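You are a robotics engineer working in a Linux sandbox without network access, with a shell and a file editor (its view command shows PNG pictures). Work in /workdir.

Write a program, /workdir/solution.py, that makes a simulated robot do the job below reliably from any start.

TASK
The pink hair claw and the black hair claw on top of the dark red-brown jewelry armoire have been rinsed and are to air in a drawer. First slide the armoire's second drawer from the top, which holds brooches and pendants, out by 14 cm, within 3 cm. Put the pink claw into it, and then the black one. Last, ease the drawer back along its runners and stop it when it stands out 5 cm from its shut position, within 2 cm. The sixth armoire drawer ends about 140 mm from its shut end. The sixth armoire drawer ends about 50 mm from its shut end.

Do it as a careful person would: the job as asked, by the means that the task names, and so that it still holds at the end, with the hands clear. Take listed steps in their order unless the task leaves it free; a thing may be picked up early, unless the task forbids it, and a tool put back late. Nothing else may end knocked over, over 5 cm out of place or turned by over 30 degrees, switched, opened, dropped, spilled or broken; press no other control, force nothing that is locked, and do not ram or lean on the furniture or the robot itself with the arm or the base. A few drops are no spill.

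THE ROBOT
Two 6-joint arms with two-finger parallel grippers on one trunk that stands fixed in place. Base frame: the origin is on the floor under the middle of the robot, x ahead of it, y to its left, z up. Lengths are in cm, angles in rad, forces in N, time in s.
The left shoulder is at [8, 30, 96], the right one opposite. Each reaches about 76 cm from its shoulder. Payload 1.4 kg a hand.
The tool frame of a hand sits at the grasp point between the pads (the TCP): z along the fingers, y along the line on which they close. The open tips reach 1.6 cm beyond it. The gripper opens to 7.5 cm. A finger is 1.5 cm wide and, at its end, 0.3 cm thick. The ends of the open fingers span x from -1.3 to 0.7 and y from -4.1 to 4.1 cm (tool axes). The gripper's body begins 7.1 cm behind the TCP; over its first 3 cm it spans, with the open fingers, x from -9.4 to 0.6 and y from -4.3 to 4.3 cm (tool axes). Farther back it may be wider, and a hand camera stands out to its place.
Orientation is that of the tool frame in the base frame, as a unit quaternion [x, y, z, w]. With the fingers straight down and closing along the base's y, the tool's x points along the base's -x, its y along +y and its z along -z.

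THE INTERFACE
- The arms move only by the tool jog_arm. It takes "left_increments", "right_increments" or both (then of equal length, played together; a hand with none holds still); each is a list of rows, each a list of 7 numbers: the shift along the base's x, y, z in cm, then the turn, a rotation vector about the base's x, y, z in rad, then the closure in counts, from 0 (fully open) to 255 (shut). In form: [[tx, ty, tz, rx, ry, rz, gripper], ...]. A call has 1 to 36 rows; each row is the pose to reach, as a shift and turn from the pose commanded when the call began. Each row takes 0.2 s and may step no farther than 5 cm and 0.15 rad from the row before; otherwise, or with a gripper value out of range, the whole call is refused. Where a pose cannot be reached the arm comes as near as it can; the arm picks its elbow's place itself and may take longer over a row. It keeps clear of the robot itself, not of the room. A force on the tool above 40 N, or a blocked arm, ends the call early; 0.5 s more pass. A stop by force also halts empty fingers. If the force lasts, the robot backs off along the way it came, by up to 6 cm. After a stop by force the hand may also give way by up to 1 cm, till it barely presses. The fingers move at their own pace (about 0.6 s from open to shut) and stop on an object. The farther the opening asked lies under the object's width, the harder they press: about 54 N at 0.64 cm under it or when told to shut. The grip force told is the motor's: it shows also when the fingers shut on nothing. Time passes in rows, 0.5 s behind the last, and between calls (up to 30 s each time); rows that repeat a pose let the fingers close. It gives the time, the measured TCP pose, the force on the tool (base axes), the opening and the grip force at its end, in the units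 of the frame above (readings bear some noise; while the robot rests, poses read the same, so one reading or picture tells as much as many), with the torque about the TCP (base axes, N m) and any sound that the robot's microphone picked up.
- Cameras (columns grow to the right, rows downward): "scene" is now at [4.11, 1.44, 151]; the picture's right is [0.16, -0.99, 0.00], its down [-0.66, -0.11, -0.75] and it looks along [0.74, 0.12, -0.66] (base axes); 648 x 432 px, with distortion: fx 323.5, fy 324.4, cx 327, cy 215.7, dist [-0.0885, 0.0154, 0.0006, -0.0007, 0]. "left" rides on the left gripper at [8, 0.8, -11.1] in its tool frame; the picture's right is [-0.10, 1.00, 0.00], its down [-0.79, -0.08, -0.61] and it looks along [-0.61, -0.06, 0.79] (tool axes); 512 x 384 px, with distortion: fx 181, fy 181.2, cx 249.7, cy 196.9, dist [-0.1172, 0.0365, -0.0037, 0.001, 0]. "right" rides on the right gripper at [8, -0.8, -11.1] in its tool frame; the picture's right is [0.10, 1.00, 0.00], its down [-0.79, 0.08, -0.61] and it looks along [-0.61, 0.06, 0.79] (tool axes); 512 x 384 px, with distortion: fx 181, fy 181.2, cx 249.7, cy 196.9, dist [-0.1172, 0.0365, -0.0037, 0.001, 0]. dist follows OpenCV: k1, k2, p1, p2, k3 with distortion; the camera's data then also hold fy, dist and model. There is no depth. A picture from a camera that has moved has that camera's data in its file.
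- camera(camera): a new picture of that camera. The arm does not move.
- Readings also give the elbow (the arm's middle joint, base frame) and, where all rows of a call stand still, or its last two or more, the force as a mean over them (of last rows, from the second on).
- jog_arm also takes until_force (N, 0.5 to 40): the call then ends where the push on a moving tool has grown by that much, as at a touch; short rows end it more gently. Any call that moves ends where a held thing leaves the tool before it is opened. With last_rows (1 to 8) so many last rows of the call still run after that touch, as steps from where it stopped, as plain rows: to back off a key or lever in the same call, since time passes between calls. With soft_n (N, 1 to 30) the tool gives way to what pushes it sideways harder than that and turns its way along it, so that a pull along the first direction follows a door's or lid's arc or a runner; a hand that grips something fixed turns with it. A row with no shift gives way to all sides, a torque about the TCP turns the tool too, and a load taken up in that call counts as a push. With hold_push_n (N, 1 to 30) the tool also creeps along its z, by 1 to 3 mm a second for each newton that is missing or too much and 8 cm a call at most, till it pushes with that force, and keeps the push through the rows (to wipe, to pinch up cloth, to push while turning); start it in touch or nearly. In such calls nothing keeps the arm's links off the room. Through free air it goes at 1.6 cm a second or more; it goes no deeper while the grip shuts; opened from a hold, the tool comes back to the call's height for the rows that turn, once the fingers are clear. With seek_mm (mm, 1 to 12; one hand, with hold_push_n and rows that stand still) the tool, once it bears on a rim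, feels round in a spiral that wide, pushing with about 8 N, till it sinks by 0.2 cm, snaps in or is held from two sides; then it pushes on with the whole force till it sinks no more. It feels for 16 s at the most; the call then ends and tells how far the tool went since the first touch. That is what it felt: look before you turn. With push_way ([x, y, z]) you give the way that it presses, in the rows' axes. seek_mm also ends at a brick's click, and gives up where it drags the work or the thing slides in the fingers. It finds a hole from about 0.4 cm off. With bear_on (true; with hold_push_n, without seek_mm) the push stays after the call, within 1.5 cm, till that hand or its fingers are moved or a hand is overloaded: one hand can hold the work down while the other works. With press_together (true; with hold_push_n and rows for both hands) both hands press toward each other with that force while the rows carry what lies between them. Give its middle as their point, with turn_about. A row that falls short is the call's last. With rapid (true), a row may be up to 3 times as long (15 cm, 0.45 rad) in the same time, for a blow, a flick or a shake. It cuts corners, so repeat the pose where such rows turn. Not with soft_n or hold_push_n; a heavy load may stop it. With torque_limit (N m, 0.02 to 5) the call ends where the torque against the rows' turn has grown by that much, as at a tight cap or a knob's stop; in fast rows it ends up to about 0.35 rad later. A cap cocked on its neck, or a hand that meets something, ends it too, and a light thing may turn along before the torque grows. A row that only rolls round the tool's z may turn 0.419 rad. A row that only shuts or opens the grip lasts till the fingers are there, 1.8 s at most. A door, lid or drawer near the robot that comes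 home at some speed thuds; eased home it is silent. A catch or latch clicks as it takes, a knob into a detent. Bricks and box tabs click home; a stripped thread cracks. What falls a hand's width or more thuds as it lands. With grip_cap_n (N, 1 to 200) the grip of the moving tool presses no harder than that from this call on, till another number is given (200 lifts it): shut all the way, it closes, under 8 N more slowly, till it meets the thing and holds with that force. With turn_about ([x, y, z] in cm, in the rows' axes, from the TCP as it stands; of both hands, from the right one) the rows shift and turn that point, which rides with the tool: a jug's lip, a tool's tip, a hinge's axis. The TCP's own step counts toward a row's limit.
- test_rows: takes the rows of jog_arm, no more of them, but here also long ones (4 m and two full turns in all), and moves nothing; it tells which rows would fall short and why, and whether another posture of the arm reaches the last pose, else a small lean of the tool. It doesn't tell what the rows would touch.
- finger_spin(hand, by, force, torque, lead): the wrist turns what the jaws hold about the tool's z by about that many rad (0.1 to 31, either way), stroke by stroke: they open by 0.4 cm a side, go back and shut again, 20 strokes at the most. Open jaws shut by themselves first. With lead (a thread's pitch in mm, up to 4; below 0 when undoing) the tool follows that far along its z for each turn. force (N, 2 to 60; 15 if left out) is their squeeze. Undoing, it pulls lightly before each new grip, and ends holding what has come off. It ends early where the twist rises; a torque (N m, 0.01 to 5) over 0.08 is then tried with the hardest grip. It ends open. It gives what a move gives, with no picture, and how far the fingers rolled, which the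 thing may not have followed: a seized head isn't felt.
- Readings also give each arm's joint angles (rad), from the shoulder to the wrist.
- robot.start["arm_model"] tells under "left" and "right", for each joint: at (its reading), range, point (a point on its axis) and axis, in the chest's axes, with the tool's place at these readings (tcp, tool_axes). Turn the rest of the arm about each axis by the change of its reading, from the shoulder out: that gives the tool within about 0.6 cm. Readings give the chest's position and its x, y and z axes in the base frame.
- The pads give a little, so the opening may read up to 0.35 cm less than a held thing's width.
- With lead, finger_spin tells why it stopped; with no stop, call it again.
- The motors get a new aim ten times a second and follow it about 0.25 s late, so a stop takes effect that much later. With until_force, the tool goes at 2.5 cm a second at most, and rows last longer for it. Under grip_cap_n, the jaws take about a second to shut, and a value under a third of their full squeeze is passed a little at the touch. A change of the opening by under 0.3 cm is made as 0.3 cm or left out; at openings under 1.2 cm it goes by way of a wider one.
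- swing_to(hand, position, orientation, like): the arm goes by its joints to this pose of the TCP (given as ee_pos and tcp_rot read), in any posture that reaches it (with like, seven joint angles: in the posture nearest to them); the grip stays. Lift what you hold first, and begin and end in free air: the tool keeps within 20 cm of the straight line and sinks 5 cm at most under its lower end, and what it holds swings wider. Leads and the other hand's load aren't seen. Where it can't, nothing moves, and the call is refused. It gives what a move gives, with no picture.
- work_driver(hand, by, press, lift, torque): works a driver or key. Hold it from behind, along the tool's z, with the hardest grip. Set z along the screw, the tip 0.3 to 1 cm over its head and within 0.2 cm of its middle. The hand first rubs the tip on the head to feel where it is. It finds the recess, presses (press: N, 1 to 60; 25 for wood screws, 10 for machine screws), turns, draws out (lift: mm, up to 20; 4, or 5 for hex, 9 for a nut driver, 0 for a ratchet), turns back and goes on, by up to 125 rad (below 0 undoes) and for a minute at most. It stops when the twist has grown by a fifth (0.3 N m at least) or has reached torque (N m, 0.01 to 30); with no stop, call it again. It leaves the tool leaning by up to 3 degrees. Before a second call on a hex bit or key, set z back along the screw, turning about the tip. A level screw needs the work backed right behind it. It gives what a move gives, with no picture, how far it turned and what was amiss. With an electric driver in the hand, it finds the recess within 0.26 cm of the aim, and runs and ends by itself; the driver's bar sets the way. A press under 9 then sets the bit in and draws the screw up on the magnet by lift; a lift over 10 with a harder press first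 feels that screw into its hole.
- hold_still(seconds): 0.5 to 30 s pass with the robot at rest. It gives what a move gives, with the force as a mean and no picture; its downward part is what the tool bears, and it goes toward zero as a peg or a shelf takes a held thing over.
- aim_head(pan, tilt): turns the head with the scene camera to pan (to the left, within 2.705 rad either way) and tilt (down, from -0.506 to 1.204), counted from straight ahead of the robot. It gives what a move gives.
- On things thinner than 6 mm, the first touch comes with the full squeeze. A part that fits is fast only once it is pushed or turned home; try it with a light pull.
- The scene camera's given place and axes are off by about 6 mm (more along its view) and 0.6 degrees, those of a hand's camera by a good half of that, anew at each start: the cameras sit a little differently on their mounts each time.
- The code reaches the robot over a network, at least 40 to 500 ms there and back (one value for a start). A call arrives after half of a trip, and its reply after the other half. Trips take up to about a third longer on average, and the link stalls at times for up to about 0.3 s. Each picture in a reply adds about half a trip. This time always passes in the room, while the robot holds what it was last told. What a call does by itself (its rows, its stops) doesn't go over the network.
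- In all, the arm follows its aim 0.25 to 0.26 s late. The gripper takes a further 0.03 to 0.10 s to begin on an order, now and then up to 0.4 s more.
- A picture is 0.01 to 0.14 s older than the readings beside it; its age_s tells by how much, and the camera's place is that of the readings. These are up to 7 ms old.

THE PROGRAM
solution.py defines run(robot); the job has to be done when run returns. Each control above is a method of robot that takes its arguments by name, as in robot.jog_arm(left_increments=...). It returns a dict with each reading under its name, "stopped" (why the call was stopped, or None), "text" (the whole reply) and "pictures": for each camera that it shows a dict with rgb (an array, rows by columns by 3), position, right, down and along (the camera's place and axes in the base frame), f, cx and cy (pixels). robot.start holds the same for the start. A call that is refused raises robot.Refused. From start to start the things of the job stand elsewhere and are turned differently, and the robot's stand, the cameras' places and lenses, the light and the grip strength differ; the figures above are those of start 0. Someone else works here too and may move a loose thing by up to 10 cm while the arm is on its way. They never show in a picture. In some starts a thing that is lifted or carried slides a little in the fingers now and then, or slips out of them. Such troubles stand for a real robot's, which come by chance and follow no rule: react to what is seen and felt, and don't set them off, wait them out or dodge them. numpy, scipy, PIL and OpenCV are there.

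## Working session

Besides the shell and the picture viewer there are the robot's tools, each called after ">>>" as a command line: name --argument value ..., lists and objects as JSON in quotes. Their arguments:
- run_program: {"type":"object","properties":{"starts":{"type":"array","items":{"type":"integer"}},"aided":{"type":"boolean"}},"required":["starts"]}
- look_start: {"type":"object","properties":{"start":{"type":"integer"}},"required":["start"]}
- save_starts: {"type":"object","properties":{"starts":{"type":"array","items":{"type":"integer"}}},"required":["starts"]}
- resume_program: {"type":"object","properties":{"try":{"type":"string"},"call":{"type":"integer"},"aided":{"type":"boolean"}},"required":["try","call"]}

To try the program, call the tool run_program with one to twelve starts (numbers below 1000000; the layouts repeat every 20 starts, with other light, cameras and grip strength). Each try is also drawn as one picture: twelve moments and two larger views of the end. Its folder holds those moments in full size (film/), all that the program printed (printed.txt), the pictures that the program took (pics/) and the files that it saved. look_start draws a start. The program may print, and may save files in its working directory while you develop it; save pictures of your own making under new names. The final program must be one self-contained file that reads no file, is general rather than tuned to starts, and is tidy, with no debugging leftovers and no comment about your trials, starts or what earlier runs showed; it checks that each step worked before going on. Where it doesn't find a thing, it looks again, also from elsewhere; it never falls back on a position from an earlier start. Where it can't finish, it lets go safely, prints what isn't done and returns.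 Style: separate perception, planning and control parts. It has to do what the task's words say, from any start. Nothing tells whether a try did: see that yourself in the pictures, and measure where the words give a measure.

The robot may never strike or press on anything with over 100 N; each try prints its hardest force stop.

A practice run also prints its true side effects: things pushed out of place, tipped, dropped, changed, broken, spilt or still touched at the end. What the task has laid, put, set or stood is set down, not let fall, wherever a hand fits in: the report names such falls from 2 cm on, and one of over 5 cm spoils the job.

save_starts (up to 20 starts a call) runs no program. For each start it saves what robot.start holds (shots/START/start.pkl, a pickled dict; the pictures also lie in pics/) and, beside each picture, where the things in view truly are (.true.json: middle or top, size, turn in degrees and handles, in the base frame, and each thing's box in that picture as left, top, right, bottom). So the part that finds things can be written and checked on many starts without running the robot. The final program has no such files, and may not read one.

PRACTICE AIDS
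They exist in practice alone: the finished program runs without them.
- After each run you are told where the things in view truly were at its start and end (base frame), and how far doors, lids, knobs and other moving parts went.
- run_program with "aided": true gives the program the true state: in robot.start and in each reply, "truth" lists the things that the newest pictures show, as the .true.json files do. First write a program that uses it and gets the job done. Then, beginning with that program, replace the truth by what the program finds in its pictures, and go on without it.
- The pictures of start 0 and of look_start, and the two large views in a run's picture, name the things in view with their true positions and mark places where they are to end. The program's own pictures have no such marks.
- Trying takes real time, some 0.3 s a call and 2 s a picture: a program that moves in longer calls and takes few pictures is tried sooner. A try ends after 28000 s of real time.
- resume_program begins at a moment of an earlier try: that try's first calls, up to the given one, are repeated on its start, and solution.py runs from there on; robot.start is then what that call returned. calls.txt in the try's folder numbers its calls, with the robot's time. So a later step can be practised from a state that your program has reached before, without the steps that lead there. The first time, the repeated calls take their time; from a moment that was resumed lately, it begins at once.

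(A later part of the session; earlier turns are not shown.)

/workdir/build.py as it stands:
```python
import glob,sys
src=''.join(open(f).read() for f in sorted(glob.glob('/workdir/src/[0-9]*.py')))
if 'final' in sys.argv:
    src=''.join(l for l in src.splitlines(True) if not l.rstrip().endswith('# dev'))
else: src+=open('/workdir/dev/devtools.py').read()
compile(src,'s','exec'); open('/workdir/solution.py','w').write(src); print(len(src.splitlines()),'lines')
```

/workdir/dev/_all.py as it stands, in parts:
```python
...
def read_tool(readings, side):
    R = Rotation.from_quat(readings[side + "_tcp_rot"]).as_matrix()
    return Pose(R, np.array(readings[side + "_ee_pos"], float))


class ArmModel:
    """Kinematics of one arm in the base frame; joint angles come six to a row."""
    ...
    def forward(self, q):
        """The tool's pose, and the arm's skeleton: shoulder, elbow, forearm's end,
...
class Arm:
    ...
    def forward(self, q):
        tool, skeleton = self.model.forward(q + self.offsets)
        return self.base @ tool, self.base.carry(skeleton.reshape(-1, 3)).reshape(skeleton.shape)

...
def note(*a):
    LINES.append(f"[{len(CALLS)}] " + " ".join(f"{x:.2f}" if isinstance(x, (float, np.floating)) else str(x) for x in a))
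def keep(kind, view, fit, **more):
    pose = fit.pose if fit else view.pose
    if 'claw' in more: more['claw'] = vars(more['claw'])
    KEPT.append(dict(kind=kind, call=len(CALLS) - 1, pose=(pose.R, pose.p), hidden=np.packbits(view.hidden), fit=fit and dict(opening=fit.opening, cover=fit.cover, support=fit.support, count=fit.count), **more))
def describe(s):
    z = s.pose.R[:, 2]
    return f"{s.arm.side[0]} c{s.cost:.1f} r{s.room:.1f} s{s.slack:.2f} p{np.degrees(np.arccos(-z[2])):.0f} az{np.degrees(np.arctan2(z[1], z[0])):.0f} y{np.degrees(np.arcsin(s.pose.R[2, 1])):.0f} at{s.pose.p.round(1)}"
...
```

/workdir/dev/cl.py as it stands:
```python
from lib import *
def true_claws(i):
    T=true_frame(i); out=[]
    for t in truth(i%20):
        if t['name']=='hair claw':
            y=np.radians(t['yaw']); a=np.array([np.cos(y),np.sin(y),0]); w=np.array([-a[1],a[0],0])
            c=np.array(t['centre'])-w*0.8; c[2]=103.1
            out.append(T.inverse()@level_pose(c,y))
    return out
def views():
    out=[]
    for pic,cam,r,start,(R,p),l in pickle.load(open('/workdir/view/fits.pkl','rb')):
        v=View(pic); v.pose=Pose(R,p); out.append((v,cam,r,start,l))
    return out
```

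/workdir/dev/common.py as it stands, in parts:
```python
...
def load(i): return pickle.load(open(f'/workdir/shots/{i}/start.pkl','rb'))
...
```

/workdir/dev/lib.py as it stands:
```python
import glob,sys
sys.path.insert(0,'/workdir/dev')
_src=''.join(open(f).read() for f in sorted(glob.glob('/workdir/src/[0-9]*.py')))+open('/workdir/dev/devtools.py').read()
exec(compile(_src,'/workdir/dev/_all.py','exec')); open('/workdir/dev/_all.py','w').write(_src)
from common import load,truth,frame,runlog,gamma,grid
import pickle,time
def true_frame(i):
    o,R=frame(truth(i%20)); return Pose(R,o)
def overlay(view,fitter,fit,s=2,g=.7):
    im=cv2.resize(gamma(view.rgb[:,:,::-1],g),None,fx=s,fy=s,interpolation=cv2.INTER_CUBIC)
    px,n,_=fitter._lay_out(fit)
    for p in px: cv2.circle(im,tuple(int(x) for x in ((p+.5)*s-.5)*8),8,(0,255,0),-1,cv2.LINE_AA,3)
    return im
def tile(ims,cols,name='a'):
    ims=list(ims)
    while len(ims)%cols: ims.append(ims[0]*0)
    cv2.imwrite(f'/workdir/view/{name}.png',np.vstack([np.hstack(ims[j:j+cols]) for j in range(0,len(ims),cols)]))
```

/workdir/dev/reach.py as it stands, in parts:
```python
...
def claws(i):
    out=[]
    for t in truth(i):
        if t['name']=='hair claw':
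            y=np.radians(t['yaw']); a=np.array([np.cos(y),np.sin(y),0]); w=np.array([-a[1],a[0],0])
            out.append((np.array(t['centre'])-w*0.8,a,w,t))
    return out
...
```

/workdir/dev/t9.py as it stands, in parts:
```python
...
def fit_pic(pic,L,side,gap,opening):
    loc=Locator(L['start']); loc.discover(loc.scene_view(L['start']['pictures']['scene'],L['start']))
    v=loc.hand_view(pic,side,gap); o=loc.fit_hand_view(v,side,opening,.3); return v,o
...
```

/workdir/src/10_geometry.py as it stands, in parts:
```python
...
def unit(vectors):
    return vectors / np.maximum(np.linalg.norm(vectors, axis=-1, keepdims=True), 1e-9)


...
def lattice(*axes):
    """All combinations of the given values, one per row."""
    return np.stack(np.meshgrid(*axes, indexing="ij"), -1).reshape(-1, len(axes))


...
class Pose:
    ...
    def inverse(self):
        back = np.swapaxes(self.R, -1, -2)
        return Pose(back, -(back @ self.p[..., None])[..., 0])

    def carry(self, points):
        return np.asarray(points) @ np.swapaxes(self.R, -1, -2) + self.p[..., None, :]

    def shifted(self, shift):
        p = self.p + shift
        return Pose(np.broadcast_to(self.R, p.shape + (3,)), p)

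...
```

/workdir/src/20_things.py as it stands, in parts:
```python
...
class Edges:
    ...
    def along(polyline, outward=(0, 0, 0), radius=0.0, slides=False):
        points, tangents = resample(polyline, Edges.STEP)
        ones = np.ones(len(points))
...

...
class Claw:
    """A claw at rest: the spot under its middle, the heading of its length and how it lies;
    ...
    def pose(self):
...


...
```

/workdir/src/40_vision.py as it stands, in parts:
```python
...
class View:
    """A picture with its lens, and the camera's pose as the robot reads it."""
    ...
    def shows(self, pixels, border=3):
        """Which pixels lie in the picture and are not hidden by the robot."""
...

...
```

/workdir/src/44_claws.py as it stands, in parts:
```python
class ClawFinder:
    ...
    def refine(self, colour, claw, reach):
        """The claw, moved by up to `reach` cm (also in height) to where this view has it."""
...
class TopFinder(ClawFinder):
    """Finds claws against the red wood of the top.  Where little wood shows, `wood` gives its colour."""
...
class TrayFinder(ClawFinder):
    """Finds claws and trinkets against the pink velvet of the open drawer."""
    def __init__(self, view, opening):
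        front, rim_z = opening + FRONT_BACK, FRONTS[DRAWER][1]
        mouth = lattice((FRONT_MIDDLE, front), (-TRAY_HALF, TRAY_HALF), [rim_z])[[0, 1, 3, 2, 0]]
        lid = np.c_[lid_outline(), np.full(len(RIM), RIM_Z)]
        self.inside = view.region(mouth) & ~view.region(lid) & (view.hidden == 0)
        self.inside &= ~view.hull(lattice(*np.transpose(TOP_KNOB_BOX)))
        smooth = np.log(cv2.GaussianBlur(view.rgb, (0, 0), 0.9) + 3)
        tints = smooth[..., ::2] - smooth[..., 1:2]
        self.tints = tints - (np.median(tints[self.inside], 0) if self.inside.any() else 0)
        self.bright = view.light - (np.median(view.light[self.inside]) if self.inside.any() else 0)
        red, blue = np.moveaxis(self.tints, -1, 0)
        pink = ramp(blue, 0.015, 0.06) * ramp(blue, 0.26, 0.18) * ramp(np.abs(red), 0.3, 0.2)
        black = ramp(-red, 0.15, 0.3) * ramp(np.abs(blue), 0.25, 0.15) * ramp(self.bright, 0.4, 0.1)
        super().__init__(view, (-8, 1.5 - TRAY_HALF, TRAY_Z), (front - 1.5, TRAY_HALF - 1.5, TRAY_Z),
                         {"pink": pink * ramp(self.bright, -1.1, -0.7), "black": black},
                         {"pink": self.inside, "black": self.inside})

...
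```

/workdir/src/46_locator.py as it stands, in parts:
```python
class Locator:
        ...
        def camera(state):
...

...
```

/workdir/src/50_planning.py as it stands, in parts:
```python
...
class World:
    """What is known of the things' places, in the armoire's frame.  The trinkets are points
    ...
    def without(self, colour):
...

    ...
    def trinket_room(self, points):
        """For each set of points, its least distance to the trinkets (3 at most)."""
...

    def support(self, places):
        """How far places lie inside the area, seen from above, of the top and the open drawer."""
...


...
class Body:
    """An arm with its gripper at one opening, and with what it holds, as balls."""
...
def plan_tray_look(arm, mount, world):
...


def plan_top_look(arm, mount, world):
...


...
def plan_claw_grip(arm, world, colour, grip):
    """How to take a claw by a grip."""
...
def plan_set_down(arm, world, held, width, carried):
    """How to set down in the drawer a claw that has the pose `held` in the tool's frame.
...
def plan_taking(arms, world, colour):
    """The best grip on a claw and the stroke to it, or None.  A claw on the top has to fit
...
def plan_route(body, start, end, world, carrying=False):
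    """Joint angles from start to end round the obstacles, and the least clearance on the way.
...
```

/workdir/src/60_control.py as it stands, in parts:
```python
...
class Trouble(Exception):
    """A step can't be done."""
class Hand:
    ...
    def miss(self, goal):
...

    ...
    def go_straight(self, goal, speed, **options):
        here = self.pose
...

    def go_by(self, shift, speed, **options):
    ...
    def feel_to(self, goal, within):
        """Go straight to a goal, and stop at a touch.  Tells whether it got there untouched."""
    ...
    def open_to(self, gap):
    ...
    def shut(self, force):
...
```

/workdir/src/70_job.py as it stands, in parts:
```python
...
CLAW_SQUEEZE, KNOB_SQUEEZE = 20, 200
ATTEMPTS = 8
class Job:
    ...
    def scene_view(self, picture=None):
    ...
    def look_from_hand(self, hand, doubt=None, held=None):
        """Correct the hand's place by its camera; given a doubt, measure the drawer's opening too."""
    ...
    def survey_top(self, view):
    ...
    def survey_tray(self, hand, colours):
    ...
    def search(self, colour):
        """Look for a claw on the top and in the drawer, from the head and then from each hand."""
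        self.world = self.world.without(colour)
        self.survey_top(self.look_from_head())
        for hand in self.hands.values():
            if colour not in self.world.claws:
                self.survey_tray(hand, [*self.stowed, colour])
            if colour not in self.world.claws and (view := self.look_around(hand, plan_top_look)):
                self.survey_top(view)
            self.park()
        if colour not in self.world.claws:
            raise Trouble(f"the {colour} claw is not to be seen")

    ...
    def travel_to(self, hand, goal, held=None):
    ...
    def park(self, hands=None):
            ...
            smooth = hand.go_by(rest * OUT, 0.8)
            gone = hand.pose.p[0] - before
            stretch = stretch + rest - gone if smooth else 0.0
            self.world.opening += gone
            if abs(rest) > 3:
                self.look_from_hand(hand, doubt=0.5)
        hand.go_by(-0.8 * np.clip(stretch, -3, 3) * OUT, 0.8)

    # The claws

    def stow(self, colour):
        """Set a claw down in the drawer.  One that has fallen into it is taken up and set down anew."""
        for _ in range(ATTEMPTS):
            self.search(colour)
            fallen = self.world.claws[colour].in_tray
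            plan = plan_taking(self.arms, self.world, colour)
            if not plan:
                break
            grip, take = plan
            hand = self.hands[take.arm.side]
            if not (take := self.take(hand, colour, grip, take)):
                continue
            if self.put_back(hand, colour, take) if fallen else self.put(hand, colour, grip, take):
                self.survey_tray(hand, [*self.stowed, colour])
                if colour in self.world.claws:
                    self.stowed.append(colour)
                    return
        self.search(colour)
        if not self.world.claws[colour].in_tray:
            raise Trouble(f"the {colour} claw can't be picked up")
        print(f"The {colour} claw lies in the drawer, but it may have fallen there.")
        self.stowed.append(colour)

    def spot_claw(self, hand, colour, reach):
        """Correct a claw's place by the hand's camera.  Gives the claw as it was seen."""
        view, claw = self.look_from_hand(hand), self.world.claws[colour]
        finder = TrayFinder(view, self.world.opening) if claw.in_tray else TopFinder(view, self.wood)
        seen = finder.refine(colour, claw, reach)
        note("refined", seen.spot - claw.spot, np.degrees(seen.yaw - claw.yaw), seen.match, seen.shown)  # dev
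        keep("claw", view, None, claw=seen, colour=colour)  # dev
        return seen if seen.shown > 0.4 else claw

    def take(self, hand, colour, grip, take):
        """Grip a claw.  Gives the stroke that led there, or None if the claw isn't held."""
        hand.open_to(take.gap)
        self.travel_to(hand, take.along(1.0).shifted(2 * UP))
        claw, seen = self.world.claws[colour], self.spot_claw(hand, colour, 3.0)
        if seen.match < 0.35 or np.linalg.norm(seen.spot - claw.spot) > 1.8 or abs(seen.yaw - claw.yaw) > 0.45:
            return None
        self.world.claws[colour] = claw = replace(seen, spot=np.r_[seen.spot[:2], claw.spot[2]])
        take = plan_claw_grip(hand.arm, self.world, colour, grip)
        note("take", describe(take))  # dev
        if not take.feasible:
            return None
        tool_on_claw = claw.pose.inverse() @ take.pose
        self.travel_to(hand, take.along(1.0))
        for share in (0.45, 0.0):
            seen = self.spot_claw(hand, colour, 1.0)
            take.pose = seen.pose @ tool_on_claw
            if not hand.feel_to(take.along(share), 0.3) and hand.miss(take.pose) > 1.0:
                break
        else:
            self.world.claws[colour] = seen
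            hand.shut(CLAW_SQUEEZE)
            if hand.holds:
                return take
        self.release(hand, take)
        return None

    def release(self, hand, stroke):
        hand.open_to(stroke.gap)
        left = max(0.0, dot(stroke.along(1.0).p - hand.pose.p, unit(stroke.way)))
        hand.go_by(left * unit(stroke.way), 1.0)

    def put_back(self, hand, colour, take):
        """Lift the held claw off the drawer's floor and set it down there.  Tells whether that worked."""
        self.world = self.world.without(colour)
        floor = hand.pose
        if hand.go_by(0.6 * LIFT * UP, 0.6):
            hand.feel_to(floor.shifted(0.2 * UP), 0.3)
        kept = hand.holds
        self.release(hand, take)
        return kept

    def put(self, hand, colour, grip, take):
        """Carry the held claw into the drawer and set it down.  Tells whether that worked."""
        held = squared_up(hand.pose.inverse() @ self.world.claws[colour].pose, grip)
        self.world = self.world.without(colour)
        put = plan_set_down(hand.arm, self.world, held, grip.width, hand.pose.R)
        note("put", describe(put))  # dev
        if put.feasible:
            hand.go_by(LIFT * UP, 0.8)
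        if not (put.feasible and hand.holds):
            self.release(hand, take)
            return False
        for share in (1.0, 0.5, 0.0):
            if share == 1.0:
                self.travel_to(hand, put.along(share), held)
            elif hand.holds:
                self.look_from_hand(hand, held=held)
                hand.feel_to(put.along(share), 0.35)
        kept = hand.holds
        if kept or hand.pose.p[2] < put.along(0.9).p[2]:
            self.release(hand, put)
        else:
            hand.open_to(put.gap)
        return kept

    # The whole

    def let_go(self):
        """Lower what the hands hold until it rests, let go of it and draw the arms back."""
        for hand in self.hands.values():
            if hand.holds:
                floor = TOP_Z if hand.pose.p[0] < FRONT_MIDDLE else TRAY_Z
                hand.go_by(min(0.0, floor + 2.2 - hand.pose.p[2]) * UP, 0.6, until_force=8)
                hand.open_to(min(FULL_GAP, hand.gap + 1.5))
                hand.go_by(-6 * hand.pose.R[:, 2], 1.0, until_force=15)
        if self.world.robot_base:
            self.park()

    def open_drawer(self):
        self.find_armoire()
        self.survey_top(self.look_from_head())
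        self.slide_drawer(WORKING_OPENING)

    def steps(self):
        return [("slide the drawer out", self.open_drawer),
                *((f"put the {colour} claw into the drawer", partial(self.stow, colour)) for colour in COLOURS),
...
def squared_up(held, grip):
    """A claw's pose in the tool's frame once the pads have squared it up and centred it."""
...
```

```bash
cd /workdir && python3 - <<'E'
def sub(f,a,b,n=1):
    s=open(f).read(); assert a in s,(f,a); open(f,'w').write(s.replace(a,b) if n==0 else s.replace(a,b,n))
s=open('src/70_job.py').read()
i=s.index('    # The claws'); j=s.index('    # The whole')
s=s[:i]+'''    # The claws

    def stow(self, colour):
        """Set a claw down in the drawer.  One that has fallen into it is taken up and set down anew."""
        self.search(colour)
        for _ in range(ATTEMPTS):
            plan = plan_taking(self.arms, self.world, colour)
            if not plan:
                break
            hand = self.hands[plan[1].arm.side]
            laid = self.move_claw(hand, colour, *plan)
            if laid:
                self.survey_tray(hand, [*self.stowed, colour])
            if laid and colour in self.world.claws:
                self.stowed.append(colour)
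                return
            self.search(colour)
        if not self.world.claws[colour].in_tray:
            raise Trouble(f"the {colour} claw can't be picked up")
        print(f"The {colour} claw lies in the drawer, but it fell there and could not be set down anew.")
        self.stowed.append(colour)

    def move_claw(self, hand, colour, grip, take):
        """One attempt at taking a claw and setting it down.  Tells whether that worked."""
        take = self.approach(hand, colour, grip, take)
        if not take:
            return False
        if self.close_in(hand, colour, take):
            hand.shut(CLAW_SQUEEZE)
        claw = self.world.claws[colour]
        self.world = self.world.without(colour)
        if hand.holds and claw.in_tray:
            return self.put_back(hand, take)
        if hand.holds:
            held = squared_up(hand.pose.inverse() @ claw.pose, grip)
            put = plan_set_down(hand.arm, self.world, held, grip.width, hand.pose.R)
            note("put", describe(put))  # dev
            if put.feasible and hand.go_by(LIFT * UP, 0.8) and hand.holds:
                return self.put(hand, put, held)
        if hand.holds:
            hand.feel_to(take.pose, 0.5)
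        self.release(hand, take)
        return False

    def spot_claw(self, hand, colour, reach):
        """Look at a claw with the hand's camera.  Gives the claw as seen, if enough of it shows."""
        view, claw = self.look_from_hand(hand), self.world.claws[colour]
        finder = TrayFinder(view, self.world.opening) if claw.in_tray else TopFinder(view, self.wood)
        seen = finder.refine(colour, claw, reach)
        note("refined", seen.spot - claw.spot, np.degrees(seen.yaw - claw.yaw), seen.match, seen.shown)  # dev
        keep("claw", view, None, claw=seen, colour=colour)  # dev
        return seen if seen.shown > 0.4 else claw

    def approach(self, hand, colour, grip, take):
        """Bring the hand over a claw.  Gives the stroke to it, planned anew from what the hand sees,
        or None if the claw is not where it was or proves to be out of reach."""
        hand.open_to(take.gap)
        self.travel_to(hand, take.along(1.0).shifted(2 * UP))
        claw, seen = self.world.claws[colour], self.spot_claw(hand, colour, 3.0)
        if seen.match < 0.35 or np.linalg.norm(seen.spot - claw.spot) > 1.8 or abs(seen.yaw - claw.yaw) > 0.45:
            return None
        self.world.claws[colour] = replace(seen, spot=np.r_[seen.spot[:2], claw.spot[2]])
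        take = plan_claw_grip(hand.arm, self.world, colour, grip)
        note("take", describe(take))  # dev
        return take if take.feasible and self.travel_to(hand, take.along(1.0)) else None

    def close_in(self, hand, colour, take):
        """Bring the open fingers round a claw; the stroke follows what is seen.  Tells whether they got there."""
        tool_on_claw = self.world.claws[colour].pose.inverse() @ take.pose
        for share in (0.45, 0.0):
            self.world.claws[colour] = self.spot_claw(hand, colour, 1.0)
            take.pose = self.world.claws[colour].pose @ tool_on_claw
            hand.feel_to(take.along(share), 0.3)
            if hand.miss(take.along(share)) > 1.0:
                return False
        self.look_from_hand(hand)  # dev
        return True

    def put(self, hand, put, held):
        """Carry the held claw into the drawer and set it down.  Tells whether that worked."""
        for _ in range(3):
            self.travel_to(hand, put.along(1.0), held)
            if not hand.holds:
                hand.open_to(put.gap)
                return False
            for share in (0.5, 0.0):
                if hand.holds:
                    self.look_from_hand(hand, held=held)
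                    hand.feel_to(put.along(share), 0.35)
            kept = hand.holds
            if not kept or hand.pose.p[2] < put.pose.p[2] + 1.3:
                self.release(hand, put)
                return kept
            hand.go_straight(put.along(1.0), 1.0)
        raise Trouble("something blocks the way into the drawer")

    def put_back(self, hand, take):
        """Lift the held claw off the drawer's floor and set it down there.  Tells whether that worked."""
        floor = hand.pose
        if hand.go_by(0.6 * LIFT * UP, 0.6):
            hand.feel_to(floor.shifted(0.2 * UP), 0.3)
        kept = hand.holds
        self.release(hand, take)
        return kept

    @staticmethod
    def release(hand, stroke):
        """Open the fingers and draw the hand back along a stroke."""
        hand.open_to(stroke.gap)
        out = unit(stroke.way)
        hand.go_by(out * max(0.0, dot(stroke.along(1.0).p - hand.pose.p, out)), 1.0)

'''+s[j:]
open('src/70_job.py','w').write(s)
sub('src/44_claws.py','(-8, 1.5 - TRAY_HALF, TRAY_Z)','(-12, 1.5 - TRAY_HALF, TRAY_Z)')
sub('dev/t9.py',"loc.scene_view(L['start']['pictures']['scene'],L['start'])","loc.scene_view(L['start']['pictures']['scene'],{s:read_tool(L['start'],s) for s in SIDES})")
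E
cat dev/p1.py
```

```text
from cl import *
np.set_printoptions(suppress=True,linewidth=200,legacy='1.25')
def ang(R):
    z=R[:,2]; return f"p{np.degrees(np.arccos(-z[2])):.0f} az{np.degrees(np.arctan2(z[1],z[0])):.0f} y{np.degrees(np.arcsin(R[2,1])):.0f}"
def show(s): return f"{s.arm.side[0]} c{s.cost:.1f} r{s.room:.1f} s{s.slack:.2f} {ang(s.pose.R)}"
def setup(i):
    s=load(i); T=true_frame(i).shifted(true_frame(i).R[:,0]*.5)
    arms=[Arm(h,ArmModel(h,s),T.inverse(),np.zeros(6)) for h in SIDES]
    W=World(0.,{c:Claw(C.p-[.5,0,0],np.arctan2(C.R[1,0],C.R[0,0])) for c,C in zip(('pink','black'),true_claws(i))})
    W.robot_base=T.inverse()
    return arms,W
def discs(D):
    return np.vstack([np.array([u+D,v])+.55*r*np.array([[0,0],[1,0],[-1,0],[0,1],[0,-1]]) for u,v,r in[(-10.4,-9.5,1.8),(-10.4,-.3,1.3),(-10.4,8.75,1.8),(-19,-9.5,1.3),(-19,-.3,1.8),(-19,8.75,1.3)]])
GN={id(BY_ENDS):'L',id(BY_TEETH):'W',id(BY_WING_ENDS):'wL',id(BY_WINGS):'wW',id(BY_HEIGHT):'H'}
if __name__=='__main__':
  for i in eval(sys.argv[1]):
    arms,W=setup(i); W.opening=15.5; W.trinkets=discs(15.5)
    for col in('pink','black'):
        t=time.time(); T=plan_transfer(arms,W,col)
        if T is None: print(i,col,'NONE'); continue
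        C=T.put.pose@T.take.pose.inverse()@W.claws[col].pose; m=C.carry([CLAW_MIDDLE])[0]
        print(i,col[0],GN[id(T.grip)],show(T.take),'->',show(T.put)[2:],m[:2].round(0),'tilt',round(np.degrees(np.arccos(min(1,C.R[2,2])))),round(time.time()-t))
        W.claws[col]=Claw(np.r_[m[:2],TRAY_Z],np.arctan2(C.R[1,0],C.R[0,0]))
```

```bash
cd /workdir && cat > dev/p1.py <<'E'
from cl import *
np.set_printoptions(suppress=True,linewidth=200,legacy='1.25')
def ang(R):
    z=R[:,2]; return f"p{np.degrees(np.arccos(-z[2])):.0f} az{np.degrees(np.arctan2(z[1],z[0])):.0f} y{np.degrees(np.arcsin(R[2,1])):.0f}"
def show(s): return f"{s.arm.side[0]} c{s.cost:.1f} r{s.room:.1f} s{s.slack:.2f} {ang(s.pose.R)}"
def setup(i):
    s=load(i); T=true_frame(i).shifted(true_frame(i).R[:,0]*.5)
    arms=[Arm(h,ArmModel(h,s),T.inverse(),np.zeros(6)) for h in SIDES]
    W=World(0.,{c:Claw(C.p-[.5,0,0],np.arctan2(C.R[1,0],C.R[0,0])) for c,C in zip(('pink','black'),true_claws(i))})
    W.robot_base=T.inverse()
    g=lattice(np.linspace(-1,1,9),np.linspace(-1,1,9),[0]); g=g[np.linalg.norm(g,axis=1)<=1]
    W.trinkets=KDTree(np.vstack([np.array([u,v,TRAY_Z+.4])+r*g for u,v,r in[(-10.4,-9.5,1.8),(-10.4,-.3,1.3),(-10.4,8.75,1.8),(-19,-9.5,1.3),(-19,-.3,1.8),(-19,8.75,1.3)]]))
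    return arms,W
def mount(i,h):
    s=load(i); return read_tool(s,h).inverse()@View(s['pictures'][h]).read_pose
GN={6.0:'L',3.1:'W',2.6:'wL',2.7:'wW',4.3:'H'}
if __name__=='__main__':
  for i in eval(sys.argv[1]):
    arms,W=setup(i); W.opening=15.4
    print(i,'looks',*[f"{show(p)} cam{(p.pose@mount(i,a.side)).p.round(0)}" for a in arms for p in [plan_tray_look(a,mount(i,a.side),W)]],'top',[round(plan_top_look(a,mount(i,a.side),W).cost) for a in arms])
    for col in('pink','black'):
        t=time.time(); T=plan_taking(arms,W,col)
        if T is None: print(i,col,'NONE'); continue
        g,take=T; held=take.pose.inverse()@W.claws[col].pose; W=W.without(col); a=take.arm
        put=plan_set_down(a,W,held,g.width,take.pose.R); C=put.pose@held; m=C.carry([CLAW_MIDDLE])[0]
        q,r2=plan_route(Body.of(a,g.width,held),a.inverse(take.pose.shifted(LIFT*UP))[0],a.inverse(put.along(1.))[0],W,True); P=a.forward(q)[0].p
        print('  ',col[0],GN[g.width],show(take),'->',show(put)[2:],m[:2].round(0),'out',(m+put.way)[0].round(),'tilt',round(np.degrees(np.arccos(min(1,C.R[2,2])))),'trk',W.trinket_room(C.carry(CLAW_SKIN)).round(1),'route',round(r2,1),'sup',W.support(P).min().round(1),round(time.time()-t))
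        W.claws[col]=Claw(np.r_[m[:2],TRAY_Z],np.arctan2(C.R[1,0],C.R[0,0]))
E
export OMP_NUM_THREADS=1 OPENBLAS_NUM_THREADS=1; python3 dev/p1.py "range(0,10)" > /tmp/a.txt 2>&1 & python3 dev/p1.py "range(10,20)" > /tmp/b.txt 2>&1; wait; cat /tmp/a.txt /tmp/b.txt
```

```text
0 looks l c6.0 r5.1 s0.12 p26 az137 y-13 cam[ 11.  -1. 116.] r c4.5 r3.4 s0.12 p19 az-103 y18 cam[ 12.   4. 117.] top [12, 7]
   p L r c1.6 r0.7 s0.12 p32 az-92 y0 -> c1.9 r1.2 s0.32 p43 az-169 y10 [ 2. -1.] out 7.0 tilt 14 trk 1.2 route 2.2 sup 2.8 6
   b wL r c5.7 r0.6 s0.12 p51 az-115 y0 -> c0.1 r1.6 s0.12 p48 az-178 y-3 [2. 7.] out 7.0 tilt 4 trk 1.4 route 2.2 sup 2.6 7
1 looks l c7.1 r4.0 s0.12 p25 az123 y-15 cam[ 11.  -1. 116.] r c121.1 r3.8 s0.04 p57 az-139 y28 cam[ 18.  12. 102.] top [49, 2539]
   p L l c3.4 r0.7 s0.12 p67 az175 y0 -> c3.9 r1.3 s0.67 p44 az-168 y10 [ 3. -0.] out 7.0 tilt 26 trk 1.1 route 2.2 sup 2.8 3
   b wL l c7.8 r0.6 s0.12 p75 az177 y-0 -> c4.2 r1.3 s0.92 p53 az162 y-12 [3. 9.] out 7.0 tilt 25 trk 1.0 route 2.1 sup 2.3 7
2 looks l c5.7 r6.0 s0.21 p30 az145 y-10 cam[ 11.  -1. 115.] r c7.1 r3.4 s0.11 p29 az-108 y29 cam[ 14.  10. 115.] top [12, 100]
   p W l c5.1 r0.6 s0.11 p77 az-125 y0 -> c8.8 r1.2 s1.15 p46 az175 y-4 [2. 8.] out 7.0 tilt 30 trk 1.5 route 1.6 sup 2.6 7
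   b L l c2.3 r0.7 s0.12 p54 az-153 y0 -> c2.4 r1.2 s1.01 p45 az-171 y9 [ 2. -1.] out 7.0 tilt 14 trk 1.1 route 2.2 sup 2.8 7
3 looks l c8.8 r4.8 s0.11 p28 az163 y-25 cam[ 13.   7. 113.] r c3.3 r3.4 s0.13 p19 az-102 y19 cam[ 12.   0. 116.] top [37, 2]
   p W r c10.1 r0.5 s0.05 p52 az-116 y-1 -> c1.3 r1.4 s0.48 p40 az175 y-3 [2. 8.] out 7.0 tilt 12 trk 1.2 route 2.2 sup 2.1 6
   b L r c1.9 r0.7 s0.12 p46 az-116 y-0 -> c3.1 r1.1 s0.67 p43 az-173 y9 [ 3. -1.] out 7.0 tilt 10 trk 0.9 route 2.1 sup 3.3 4
4 looks l c34.7 r3.0 s0.03 p29 az173 y-29 cam[ 19.  10. 104.] r c4.1 r3.5 s0.21 p27 az-109 y27 cam[ 13.   4. 115.] top [6897, 14]
   p wW r c18.1 r0.5 s0.07 p61 az-134 y-10 -> c0.2 r1.6 s0.13 p54 az169 y-8 [ 1. -4.] out 7.0 tilt 7 trk 1.6 route 1.5 sup 2.1 5
   b L r c2.0 r0.7 s0.12 p47 az-168 y-0 -> c3.9 r0.9 s1.03 p43 az-153 y13 [3. 3.] out 7.0 tilt 15 trk 1.4 route 2.3 sup 2.7 4
5 looks l c9.6 r5.3 s0.10 p33 az144 y-24 cam[ 14.   0. 114.] r c3.3 r3.4 s0.13 p20 az-109 y20 cam[ 12.  -0. 116.] top [38, 2]
   p L r c6.2 r0.6 s0.08 p53 az-112 y-7 -> c0.5 r1.5 s0.39 p43 az176 y-2 [2. 1.] out 7.0 tilt 11 trk 1.6 route 2.5 sup 2.0 7
   b L r c1.9 r0.7 s0.21 p45 az176 y0 -> c4.4 r1.0 s0.81 p30 az-143 y14 [6. 2.] out 7.0 tilt 22 trk 1.4 route 1.3 sup 2.9 4
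6 looks l c14.0 r3.5 s0.09 p30 az176 y-29 cam[ 15.  10. 109.] r c3.8 r3.5 s0.13 p27 az-107 y27 cam[ 12.   3. 116.] top [1012, 8]
   p L r c4.6 r0.6 s0.10 p51 az-119 y-2 -> c0.7 r1.4 s0.55 p42 az-176 y2 [2. 1.] out 7.0 tilt 10 trk 1.4 route 1.6 sup 2.0 4
   b W r c1.5 r0.6 s0.12 p33 az-117 y0 -> c3.1 r1.5 s0.12 p26 az-120 y-12 [ 3. -8.] out 5.0 tilt 15 trk 0.8 route 2.2 sup 2.9 4
7 looks l c6.1 r5.7 s0.21 p20 az119 y-8 cam[ 11.   0. 117.] r c32.1 r2.9 s0.04 p42 az-139 y29 cam[ 19.  12. 105.] top [6, 850]
   p W l c2.1 r0.6 s0.12 p46 az170 y0 -> c1.2 r1.3 s0.90 p42 az-166 y12 [2. 5.] out 7.0 tilt 13 trk 1.4 route 2.1 sup 2.2 4
   b L l c2.5 r0.7 s0.12 p57 az122 y0 -> c4.4 r1.0 s0.94 p47 az-170 y14 [ 2. -4.] out 5.0 tilt 18 trk 1.2 route 2.1 sup 2.3 7
8 looks l c6.0 r5.3 s0.12 p27 az138 y-14 cam[ 11.  -1. 116.] r c4.0 r3.4 s0.39 p25 az-106 y25 cam[ 13.   5. 115.] top [22, 3]
   p L r c5.1 r0.6 s0.10 p52 az-94 y-6 -> c1.1 r1.3 s0.16 p43 az179 y1 [ 2. -1.] out 7.0 tilt 11 trk 1.3 route 2.4 sup 2.6 7
   b W r c1.2 r0.6 s0.12 p26 az-127 y-0 -> c3.4 r1.3 s0.92 p36 az-122 y-15 [2. 7.] out 5.0 tilt 16 trk 0.8 route 2.3 sup 1.9 6
9 looks l c14.1 r3.5 s0.09 p30 az175 y-29 cam[ 15.  10. 109.] r c4.4 r3.4 s0.12 p25 az-99 y25 cam[ 13.   4. 116.] top [250, 7]
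   p wW r c24.3 r0.2 s0.06 p79 az-159 y9 -> c4.0 r1.3 s0.55 p58 az-170 y7 [ 2. -7.] out 7.0 tilt 21 trk 2.0 route 0.2 sup 2.5 5
   b L r c2.1 r0.7 s0.12 p51 az-133 y0 -> c3.1 r1.1 s0.20 p47 az168 y-14 [3. 4.] out 6.0 tilt 15 trk 1.2 route 2.1 sup 4.1 4
10 looks l c6.7 r3.4 s0.11 p28 az122 y-28 cam[ 14.   2. 115.] r c44.2 r1.6 s0.03 p31 az-108 y28 cam[ 19.  12. 108.] top [15, 2754]
   p W l c1.9 r0.6 s0.12 p41 az-180 y-0 -> c3.9 r1.1 s0.73 p40 az143 y24 [ 1. -7.] out 4.0 tilt 26 trk 1.4 route 1.2 sup 0.3 5
   b W l c2.4 r0.6 s0.12 p52 az159 y-0 -> c1.5 r1.4 s1.05 p41 az-177 y3 [2. 7.] out 6.0 tilt 12 trk 1.2 route 2.1 sup 2.8 6
11 looks l c8.8 r4.2 s0.11 p30 az167 y-28 cam[ 13.   7. 113.] r c5.4 r3.5 s0.33 p25 az-112 y25 cam[ 14.   2. 116.] top [292, 2]
   p W r c2.2 r0.6 s0.12 p48 az-134 y-0 -> c2.1 r1.4 s0.79 p39 az-108 y-9 [3. 6.] out 5.0 tilt 14 trk 1.1 route 2.2 sup 3.0 5
   b W r c1.5 r0.6 s0.12 p32 az-99 y-0 -> c3.1 r1.5 s0.58 p25 az-124 y-13 [ 3. -9.] out 5.0 tilt 17 trk 0.9 route 2.2 sup 5.3 7
12 looks l c7.8 r4.5 s0.11 p30 az167 y-27 cam[ 12.   6. 114.] r c4.9 r3.5 s0.29 p22 az-114 y22 cam[ 14.   5. 114.] top [306, 9]
   p L r c1.7 r0.7 s0.12 p39 az-125 y-0 -> c2.2 r1.1 s0.53 p44 az-175 y8 [ 3. -1.] out 7.0 tilt 9 trk 1.1 route 2.7 sup 3.1 6
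   b W r c2.4 r0.6 s0.12 p52 az-142 y-0 -> c1.5 r1.4 s0.55 p41 az-179 y1 [2. 7.] out 7.0 tilt 12 trk 1.1 route 2.2 sup 2.6 6
13 looks l c8.8 r4.2 s0.11 p30 az167 y-28 cam[ 13.   7. 113.] r c3.4 r3.5 s0.13 p21 az-111 y21 cam[ 12.  -1. 116.] top [37, 2]
   p L r c1.6 r0.7 s0.13 p28 az-150 y0 -> c1.7 r1.3 s0.67 p42 az-173 y5 [2. 0.] out 7.0 tilt 15 trk 1.2 route 2.5 sup 2.7 6
   b W r c2.2 r0.6 s0.11 p49 az-110 y-0 -> c4.0 r1.2 s0.75 p38 az-115 y-11 [3. 8.] out 4.0 tilt 17 trk 0.9 route 2.1 sup 6.2 5
14 looks l c6.1 r5.5 s0.15 p26 az138 y-13 cam[ 11.  -0. 116.] r c3.3 r3.4 s0.13 p21 az-109 y21 cam[ 12.   1. 116.] top [21, 4]
   p W r c3.9 r0.6 s0.11 p71 az-149 y-0 -> c6.1 r1.2 s0.45 p46 az-178 y1 [2. 7.] out 7.0 tilt 25 trk 1.5 route 2.2 sup 1.7 7
   b L r c4.9 r0.6 s0.10 p51 az-159 y5 -> c0.6 r1.3 s0.25 p43 az-178 y1 [ 2. -1.] out 6.0 tilt 9 trk 1.5 route 2.3 sup 2.8 6
15 looks l c36.0 r2.9 s0.03 p29 az171 y-29 cam[ 19.  10. 104.] r c3.7 r3.4 s0.12 p26 az-108 y26 cam[ 13.   3. 116.] top [10264, 5]
   p W r c2.8 r0.6 s0.12 p58 az-177 y0 -> c2.4 r1.3 s0.93 p47 az-113 y-12 [2. 5.] out 5.0 tilt 18 trk 1.2 route 2.1 sup 3.7 5
   b W r c2.2 r0.6 s0.12 p48 az-143 y0 -> c3.3 r1.4 s0.48 p37 az-114 y-11 [ 3. -9.] out 5.0 tilt 17 trk 0.9 route 2.0 sup 5.3 4
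16 looks l c6.4 r5.1 s0.19 p20 az109 y-6 cam[ 11.  -1. 117.] r c14.3 r3.5 s0.09 p31 az-107 y25 cam[ 16.   9. 115.] top [17, 41]
   p W l c2.3 r0.6 s0.12 p51 az156 y0 -> c1.2 r1.3 s0.96 p41 az169 y-8 [ 2. -6.] out 7.0 tilt 13 trk 1.4 route 2.4 sup 2.5 5
   b L l c1.9 r0.7 s0.15 p43 az145 y-0 -> c1.5 r1.1 s1.02 p43 az-173 y3 [2. 1.] out 7.0 tilt 3 trk 1.2 route 2.7 sup 3.1 5
17 looks l c13.2 r3.5 s0.09 p30 az178 y-29 cam[ 15.  10. 109.] r c5.3 r3.5 s0.11 p28 az-107 y28 cam[ 13.   6. 116.] top [1618, 15]
   p L r c4.2 r0.7 s0.11 p68 az-125 y0 -> c3.0 r1.2 s0.19 p43 az-174 y4 [ 2. -2.] out 7.0 tilt 25 trk 1.4 route 1.3 sup 2.1 3
   b L r c1.9 r0.7 s0.12 p45 az-159 y-0 -> c4.2 r1.0 s0.71 p33 az-147 y12 [5. 2.] out 7.0 tilt 19 trk 1.2 route 1.7 sup 3.4 4
18 looks l c5.9 r3.3 s0.10 p20 az133 y-17 cam[ 15.   0. 112.] r c90.9 r3.6 s0.03 p47 az-159 y24 cam[ 18.  12. 102.] top [7, 4477]
   p L l c1.9 r0.7 s0.12 p46 az-175 y0 -> c2.4 r1.2 s0.96 p45 az-169 y10 [ 3. -1.] out 7.0 tilt 10 trk 1.0 route 2.4 sup 3.1 4
   b W l c2.7 r0.6 s0.12 p58 az179 y0 -> c2.4 r1.2 s0.91 p44 az-180 y0 [ 2. -8.] out 7.0 tilt 14 trk 1.2 route 2.2 sup 2.8 4
19 looks l c5.6 r6.0 s0.12 p29 az141 y-7 cam[ 11.  -1. 115.] r c8.9 r3.3 s0.12 p28 az-90 y27 cam[ 13.  12. 117.] top [12, 53]
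   p L l c2.2 r0.6 s0.12 p52 az175 y-0 -> c2.1 r1.2 s1.00 p45 az-171 y9 [ 2. -1.] out 7.0 tilt 12 trk 1.2 route 2.7 sup 2.8 6
   b W r c1.7 r0.6 s0.12 p36 az-162 y-0 -> c3.0 r1.3 s0.12 p26 az-155 y9 [5. 6.] out 7.0 tilt 15 trk 1.0 route 1.9 sup 1.2 7
```

```bash
cd /workdir && cat > dev/p2.py <<'E'
from p1 import *
rng=np.random.default_rng(int(sys.argv[1]))
for n in range(int(sys.argv[2])):
    i=rng.integers(20); arms,W=setup(i); W.opening=15.4
    while True:
        c=Claw(np.array([rng.uniform(-3,9.5),rng.uniform(-13,13),TRAY_Z]),rng.uniform(0,6.28),rng.choice(['on its side','on its side','upright','upside down']))
        P=c.pose.carry(CLAW_CORNERS)
        if P[:,0].max()<10.6 and abs(P[:,1]).max()<14.4: break
    W.claws['pink']=c; t=time.time(); T=plan_taking(arms,W,'pink')
    print(i,c.spot[:2].round(0),round(np.degrees(c.yaw)),c.rest[:5],'NONE' if not T else GN[T[0].width]+' '+show(T[1]),round(time.time()-t))
E
export OMP_NUM_THREADS=1 OPENBLAS_NUM_THREADS=1; python3 dev/p2.py 0 25 > /tmp/a.txt 2>&1 & python3 dev/p2.py 1 25 > /tmp/b.txt 2>&1; wait; cat /tmp/a.txt /tmp/b.txt | sort -t[ -k2 -n
```

```text
11 [-3.  5.] 331 uprig NONE 4
9 [ -3. -10.] 241 on it NONE 2
0 [-2. -4.] 155 upsid NONE 3
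10 [-2.  3.] 279 on it NONE 2
12 [-2.  4.] 307 on it NONE 2
14 [-2.  9.] 283 uprig NONE 6
18 [-2.  6.] 221 uprig NONE 4
4 [-2. -2.] 71 upsid NONE 2
7 [-2.  9.] 310 on it NONE 2
0 [-1. -3.] 2 uprig W l c19.4 r0.2 s1.14 p46 az-178 y8 4
14 [-1.  6.] 189 on it NONE 2
15 [-1. -3.] 114 upsid NONE 1
2 [-1. -3.] 73 on it NONE 2
6 [-1. -1.] 287 uprig NONE 4
13 [-0.  9.] 23 upsid W l c10.5 r0.5 s0.12 p43 az177 y-11 2
17 [  0. -12.] 6 uprig wL r c29.0 r0.1 s0.62 p60 az-115 y-17 2
17 [ -0. -10.] 104 upsid NONE 1
18 [0. 1.] 159 on it H l c12.3 r0.3 s0.90 p44 az176 y1 2
19 [  0. -11.] 93 upsid W r c22.9 r0.2 s0.10 p61 az-122 y-17 1
2 [ 0. -9.] 349 on it H l c12.7 r0.2 s0.67 p45 az-171 y3 2
4 [0. 9.] 183 uprig W r c8.3 r0.5 s0.87 p42 az176 y-1 4
8 [1. 7.] 109 uprig wL r c8.3 r0.5 s0.69 p49 az-170 y0 5
9 [ 1. -2.] 298 on it L r c17.2 r0.2 s0.55 p45 az-177 y-1 2
10 [ 2. 10.] 82 on it L l c12.4 r0.2 s0.90 p47 az155 y-9 3
12 [  2. -10.] 228 on it H r c16.2 r0.2 s0.84 p70 az-116 y-4 1
5 [2. 8.] 225 uprig wL l c12.8 r0.3 s0.31 p48 az148 y-0 4
16 [ 3. -6.] 3 upsid W l c2.5 r0.9 s0.90 p43 az173 y-8 2
17 [ 3. 10.] 152 on it H r c19.0 r0.2 s0.04 p39 az157 y-9 2
2 [ 3. -7.] 289 on it L l c7.0 r0.6 s0.55 p38 az-175 y-5 2
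3 [ 3. -2.] 223 on it H l c15.4 r0.2 s0.19 p45 az-154 y5 2
7 [ 3. 10.] 336 on it H l c9.2 r0.4 s1.08 p36 az155 y-6 2
1 [ 4. -5.] 242 upsid L l c7.6 r0.6 s0.59 p28 az165 y-1 2
10 [ 4. -5.] 214 on it L l c20.1 r0.2 s0.95 p34 az157 y-1 3
11 [4. 8.] 202 on it H r c8.7 r0.4 s0.53 p26 az-178 y-5 2
19 [ 4. -6.] 87 on it L l c6.6 r0.5 s0.33 p31 az168 y0 2
19 [4. 7.] 149 on it H l c9.1 r0.6 s0.84 p37 az173 y1 3
10 [ 5. -3.] 359 uprig W l c9.5 r0.4 s0.72 p23 az169 y-2 4
17 [5. 8.] 123 upsid W r c8.8 r0.4 s0.55 p25 az-88 y-8 2
9 [5. 8.] 347 on it H r c3.8 r0.8 s0.36 p25 az171 y-1 2
10 [ 6. -6.] 175 on it H l c5.9 r0.5 s0.68 p21 az175 y1 2
13 [ 6. -9.] 295 uprig wL r c6.4 r0.6 s0.34 p30 az-160 y0 5
15 [  6. -10.] 135 on it L r c16.0 r0.3 s0.29 p25 az-143 y8 2
15 [6. 4.] 155 on it H r c12.4 r0.4 s0.42 p22 az178 y-0 2
16 [6. 4.] 248 upsid L l c10.9 r0.4 s0.74 p27 az178 y-0 2
16 [6. 9.] 101 uprig wL l c4.7 r0.6 s0.44 p25 az-170 y-0 6
5 [ 6. 11.] 41 uprig wL r c12.9 r0.5 s0.34 p14 az-71 y0 4
1 [ 7. -8.] 289 uprig wL l c5.5 r0.6 s0.46 p26 az-165 y0 3
12 [8. 1.] 108 on it L r c9.4 r0.4 s0.17 p13 az-178 y0 3
19 [8. 4.] 88 upsid L l c5.8 r0.4 s0.31 p17 az-179 y0 3
3 [8. 3.] 262 upsid L r c6.8 r0.4 s0.32 p15 az180 y-0 2
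```

```bash
cd /workdir && python3 - <<'E'
def sub(f,a,b,n=1):
    s=open(f).read(); assert a in s,(f,a); open(f,'w').write(s.replace(a,b) if n==0 else s.replace(a,b,n))
sub('src/70_job.py','''        for hand in self.hands.values():
            if colour not in self.world.claws:
                self.survey_tray''','''        for hand in sorted(self.hands.values(), key=lambda hand: np.linalg.norm(hand.pose.p[:2])):
            if colour not in self.world.claws:
                self.survey_tray''')
sub('src/70_job.py','''                self.survey_top(view)
            self.park()
''','''                self.survey_top(view)
''')
E
python3 build.py
```

```text
1707 lines
```

>>> run_program --starts '[13,4]' --aided true

```text
start 13: the program ran to its end; ended at 228 s after 86 calls; force stops 0; side effects: none; picture: runs/010_start13/film.png
truly, at the start (base frame, cm): sixth armoire drawer middle [60.1, -26.8, 86.4], slid to 0.0 (shut 0.0, open 20.0); hair claw middle [47.7, -29.6, 105.2], turned 79.0 degrees; hair claw middle [61.9, -22.0, 105.2], turned 30.0 degrees; scrunchie middle [45.4, 34.6, 73.6]; round hairbrush middle [58.6, 30.7, 79.2], turned -135.0 degrees; witch hazel bottle cap middle [58.6, 37.3, 82.2], turned -105.0 degrees; face wash tube middle [58.3, 23.3, 81.7], turned -105.0 degrees; witch hazel bottle middle [58.6, 37.3, 77.5], turned -105.0 degrees; pink hair claw jaw middle [49.4, -29.9, 104.4], turned to -0.0 degrees (shut 0.0, open 45.0); shower caddy middle [63.1, 29.0, 80.7], turned -93.0 degrees; blue lotion bottle pump middle [67.9, 29.2, 86.8], slid to -0.0 (shut 0.0, open 1.2); green bubble bath bottle flip top middle [67.5, 21.8, 83.0], turned to -0.0 degrees (shut 0.0, open 150.0); micellar water bottle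 cap middle [68.5, 36.2, 83.6], turned -105.0 degrees; lotion bottle middle [67.9, 28.8, 78.3], turned -93.0 degrees; bubble bath bottle middle [67.6, 21.8, 77.5], turned -93.0 degrees; micellar water bottle middle [68.5, 36.2, 78.3], turned -105.0 degrees
truly, at the end (base frame, cm): sixth armoire drawer middle [48.6, -16.8, 86.4], slid to 15.2 (shut 0.0, open 20.0); hair claw middle [47.8, -16.5, 86.2], turned 44.0 degrees; sixth armoire drawer tray top [52.9, -20.4, 84.1], turned -131.0 degrees; hair claw middle [43.0, -23.0, 86.8], turned -26.0 degrees; scrunchie middle [19.1, -70.4, 104.1]; cologne bottle cap middle [61.1, -47.3, 116.6], turned -127.0 degrees; cologne bottle middle [61.1, -47.3, 110.0], turned -127.0 degrees; black hair claw jaw middle [42.1, -24.5, 86.0], turned to -0.0 degrees (shut 0.0, open 45.0); brooch middle [40.2, -22.3, 84.5], turned 101.0 degrees; pendant middle [47.3, -27.2, 84.5], turned 148.0 degrees; armoire lid middle [64.3, -30.7, 102.2], turned to -0.0 degrees (shut 0.0, open 88.0); back scrubber middle [28.3, -82.7, 114.5], turned -125.0 degrees
truly, parts that move: sixth armoire drawer slides from 0 (shut) to 200 (open) mm: 0 at the start, 0 to 152.2 on the way, 152 at the end; pink hair claw jaw turns from 0 (shut) to 45 (open) degrees: -0 at the start, -0 to -0 on the way, -0 at the end; blue lotion bottle pump slides from 0 (shut) to 12 (open) mm: -0 at the start, -0 to -0 on the way, -0 at the end; green bubble bath bottle flip top turns from 0 (shut) to 150 (open) degrees: -0 at the start, -0 to -0 on the way, -0 at the end; top armoire drawer slides from 0 (shut) to 200 (open) mm: 0 at the start, 0 to 0 on the way, 0 at the end; fifth armoire drawer slides from 0 (shut) to 200 (open) mm: 0 at the start, 0 to 0 on the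 way, 0 at the end; black hair claw jaw turns from 0 (shut) to 45 (open) degrees: -0 at the start, -0 to -0 on the way, -0 at the end; fourth armoire drawer slides from 0 (shut) to 200 (open) mm: 0 at the start, 0 to 0 on the way, 0 at the end
Stopped, as the black claw is not to be seen. Not done: put the black claw into the drawer; ease the drawer back.
calls 86 wall 423

start 4: the program ran to its end; ended at 229 s after 105 calls; force stops 0; side effects: none; picture: runs/010_start4/film.png
truly, at the start (base frame, cm): sixth armoire drawer middle [67.2, -33.9, 86.4], slid to 0.0 (shut 0.0, open 20.0); hair claw middle [69.6, -35.9, 105.2], turned 22.0 degrees; hair claw middle [61.6, -34.6, 105.2], turned -119.0 degrees; scrunchie middle [52.4, 27.5, 73.6]; witch hazel bottle cap middle [65.6, 30.2, 82.2], turned -105.0 degrees; round hairbrush middle [65.7, 23.6, 79.2], turned -135.0 degrees; witch hazel bottle middle [65.6, 30.2, 77.5], turned -105.0 degrees; face wash tube middle [65.4, 16.2, 81.7], turned -105.0 degrees; shower caddy middle [70.2, 21.9, 80.7], turned -93.0 degrees; black hair claw jaw middle [60.1, -33.8, 104.4], turned to -0.0 degrees (shut 0.0, open 45.0); blue lotion bottle pump middle [75.0, 22.1, 86.8], slid to -0.0 (shut 0.0, open 1.2); micellar water bottle cap middle [75.6, 29.2, 83.6], turned -105.0 degrees; micellar water bottle middle [75.6, 29.2, 78.3], turned -105.0 degrees; lotion bottle middle [75.0, 21.7, 78.3], turned -93.0 degrees; top armoire drawer middle [68.0, -34.5, 93.9], slid to 0.0 (shut 0.0, open 20.0); green bubble bath bottle flip top middle [74.6, 14.7, 83.0], turned to -0.0 degrees (shut 0.0, open 150.0)
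truly, at the end (base frame, cm): sixth armoire drawer middle [55.5, -23.7, 86.4], slid to 15.49 (shut 0.0, open 20.0); hair claw middle [69.6, -35.9, 105.2], turned 22.0 degrees; sixth armoire drawer tray top [59.7, -27.3, 84.1], turned -131.0 degrees; hair claw middle [61.5, -34.6, 105.2], turned -119.0 degrees; black hair claw jaw middle [60.0, -33.8, 104.4], turned to -0.0 degrees (shut 0.0, open 45.0); scrunchie middle [26.2, -77.4, 104.1]; brooch middle [47.4, -28.6, 84.5], turned 91.0 degrees
truly, parts that move: sixth armoire drawer slides from 0 (shut) to 200 (open) mm: 0 at the start, 0 to 154.9 on the way, 154.9 at the end; black hair claw jaw turns from 0 (shut) to 45 (open) degrees: -0 at the start, -0 to -0 on the way, -0 at the end; blue lotion bottle pump slides from 0 (shut) to 12 (open) mm: -0 at the start, -0 to -0 on the way, -0 at the end; top armoire drawer slides from 0 (shut) to 200 (open) mm: 0 at the start, 0 to 0 on the way, 0 at the end; green bubble bath bottle flip top turns from 0 (shut) to 150 (open) degrees: -0 at the start, -0 to -0 on the way, -0 at the end; fifth armoire drawer slides from 0 (shut) to 200 (open) mm: 0 at the start, 0 to 0 on the way, 0 at the end; fourth armoire drawer slides from 0 (shut) to 200 (open) mm: 0 at the start, 0 to 0 on the way, 0 at the end; pink hair claw jaw turns from 0 (shut) to 45 (open) degrees: -0 at the start, -0 to -0 on the way, -0 at the end
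Stopped, as the pink claw can't be picked up. Not done: put the pink claw into the drawer; put the black claw into the drawer; ease the drawer back.
calls 105 wall 404
```

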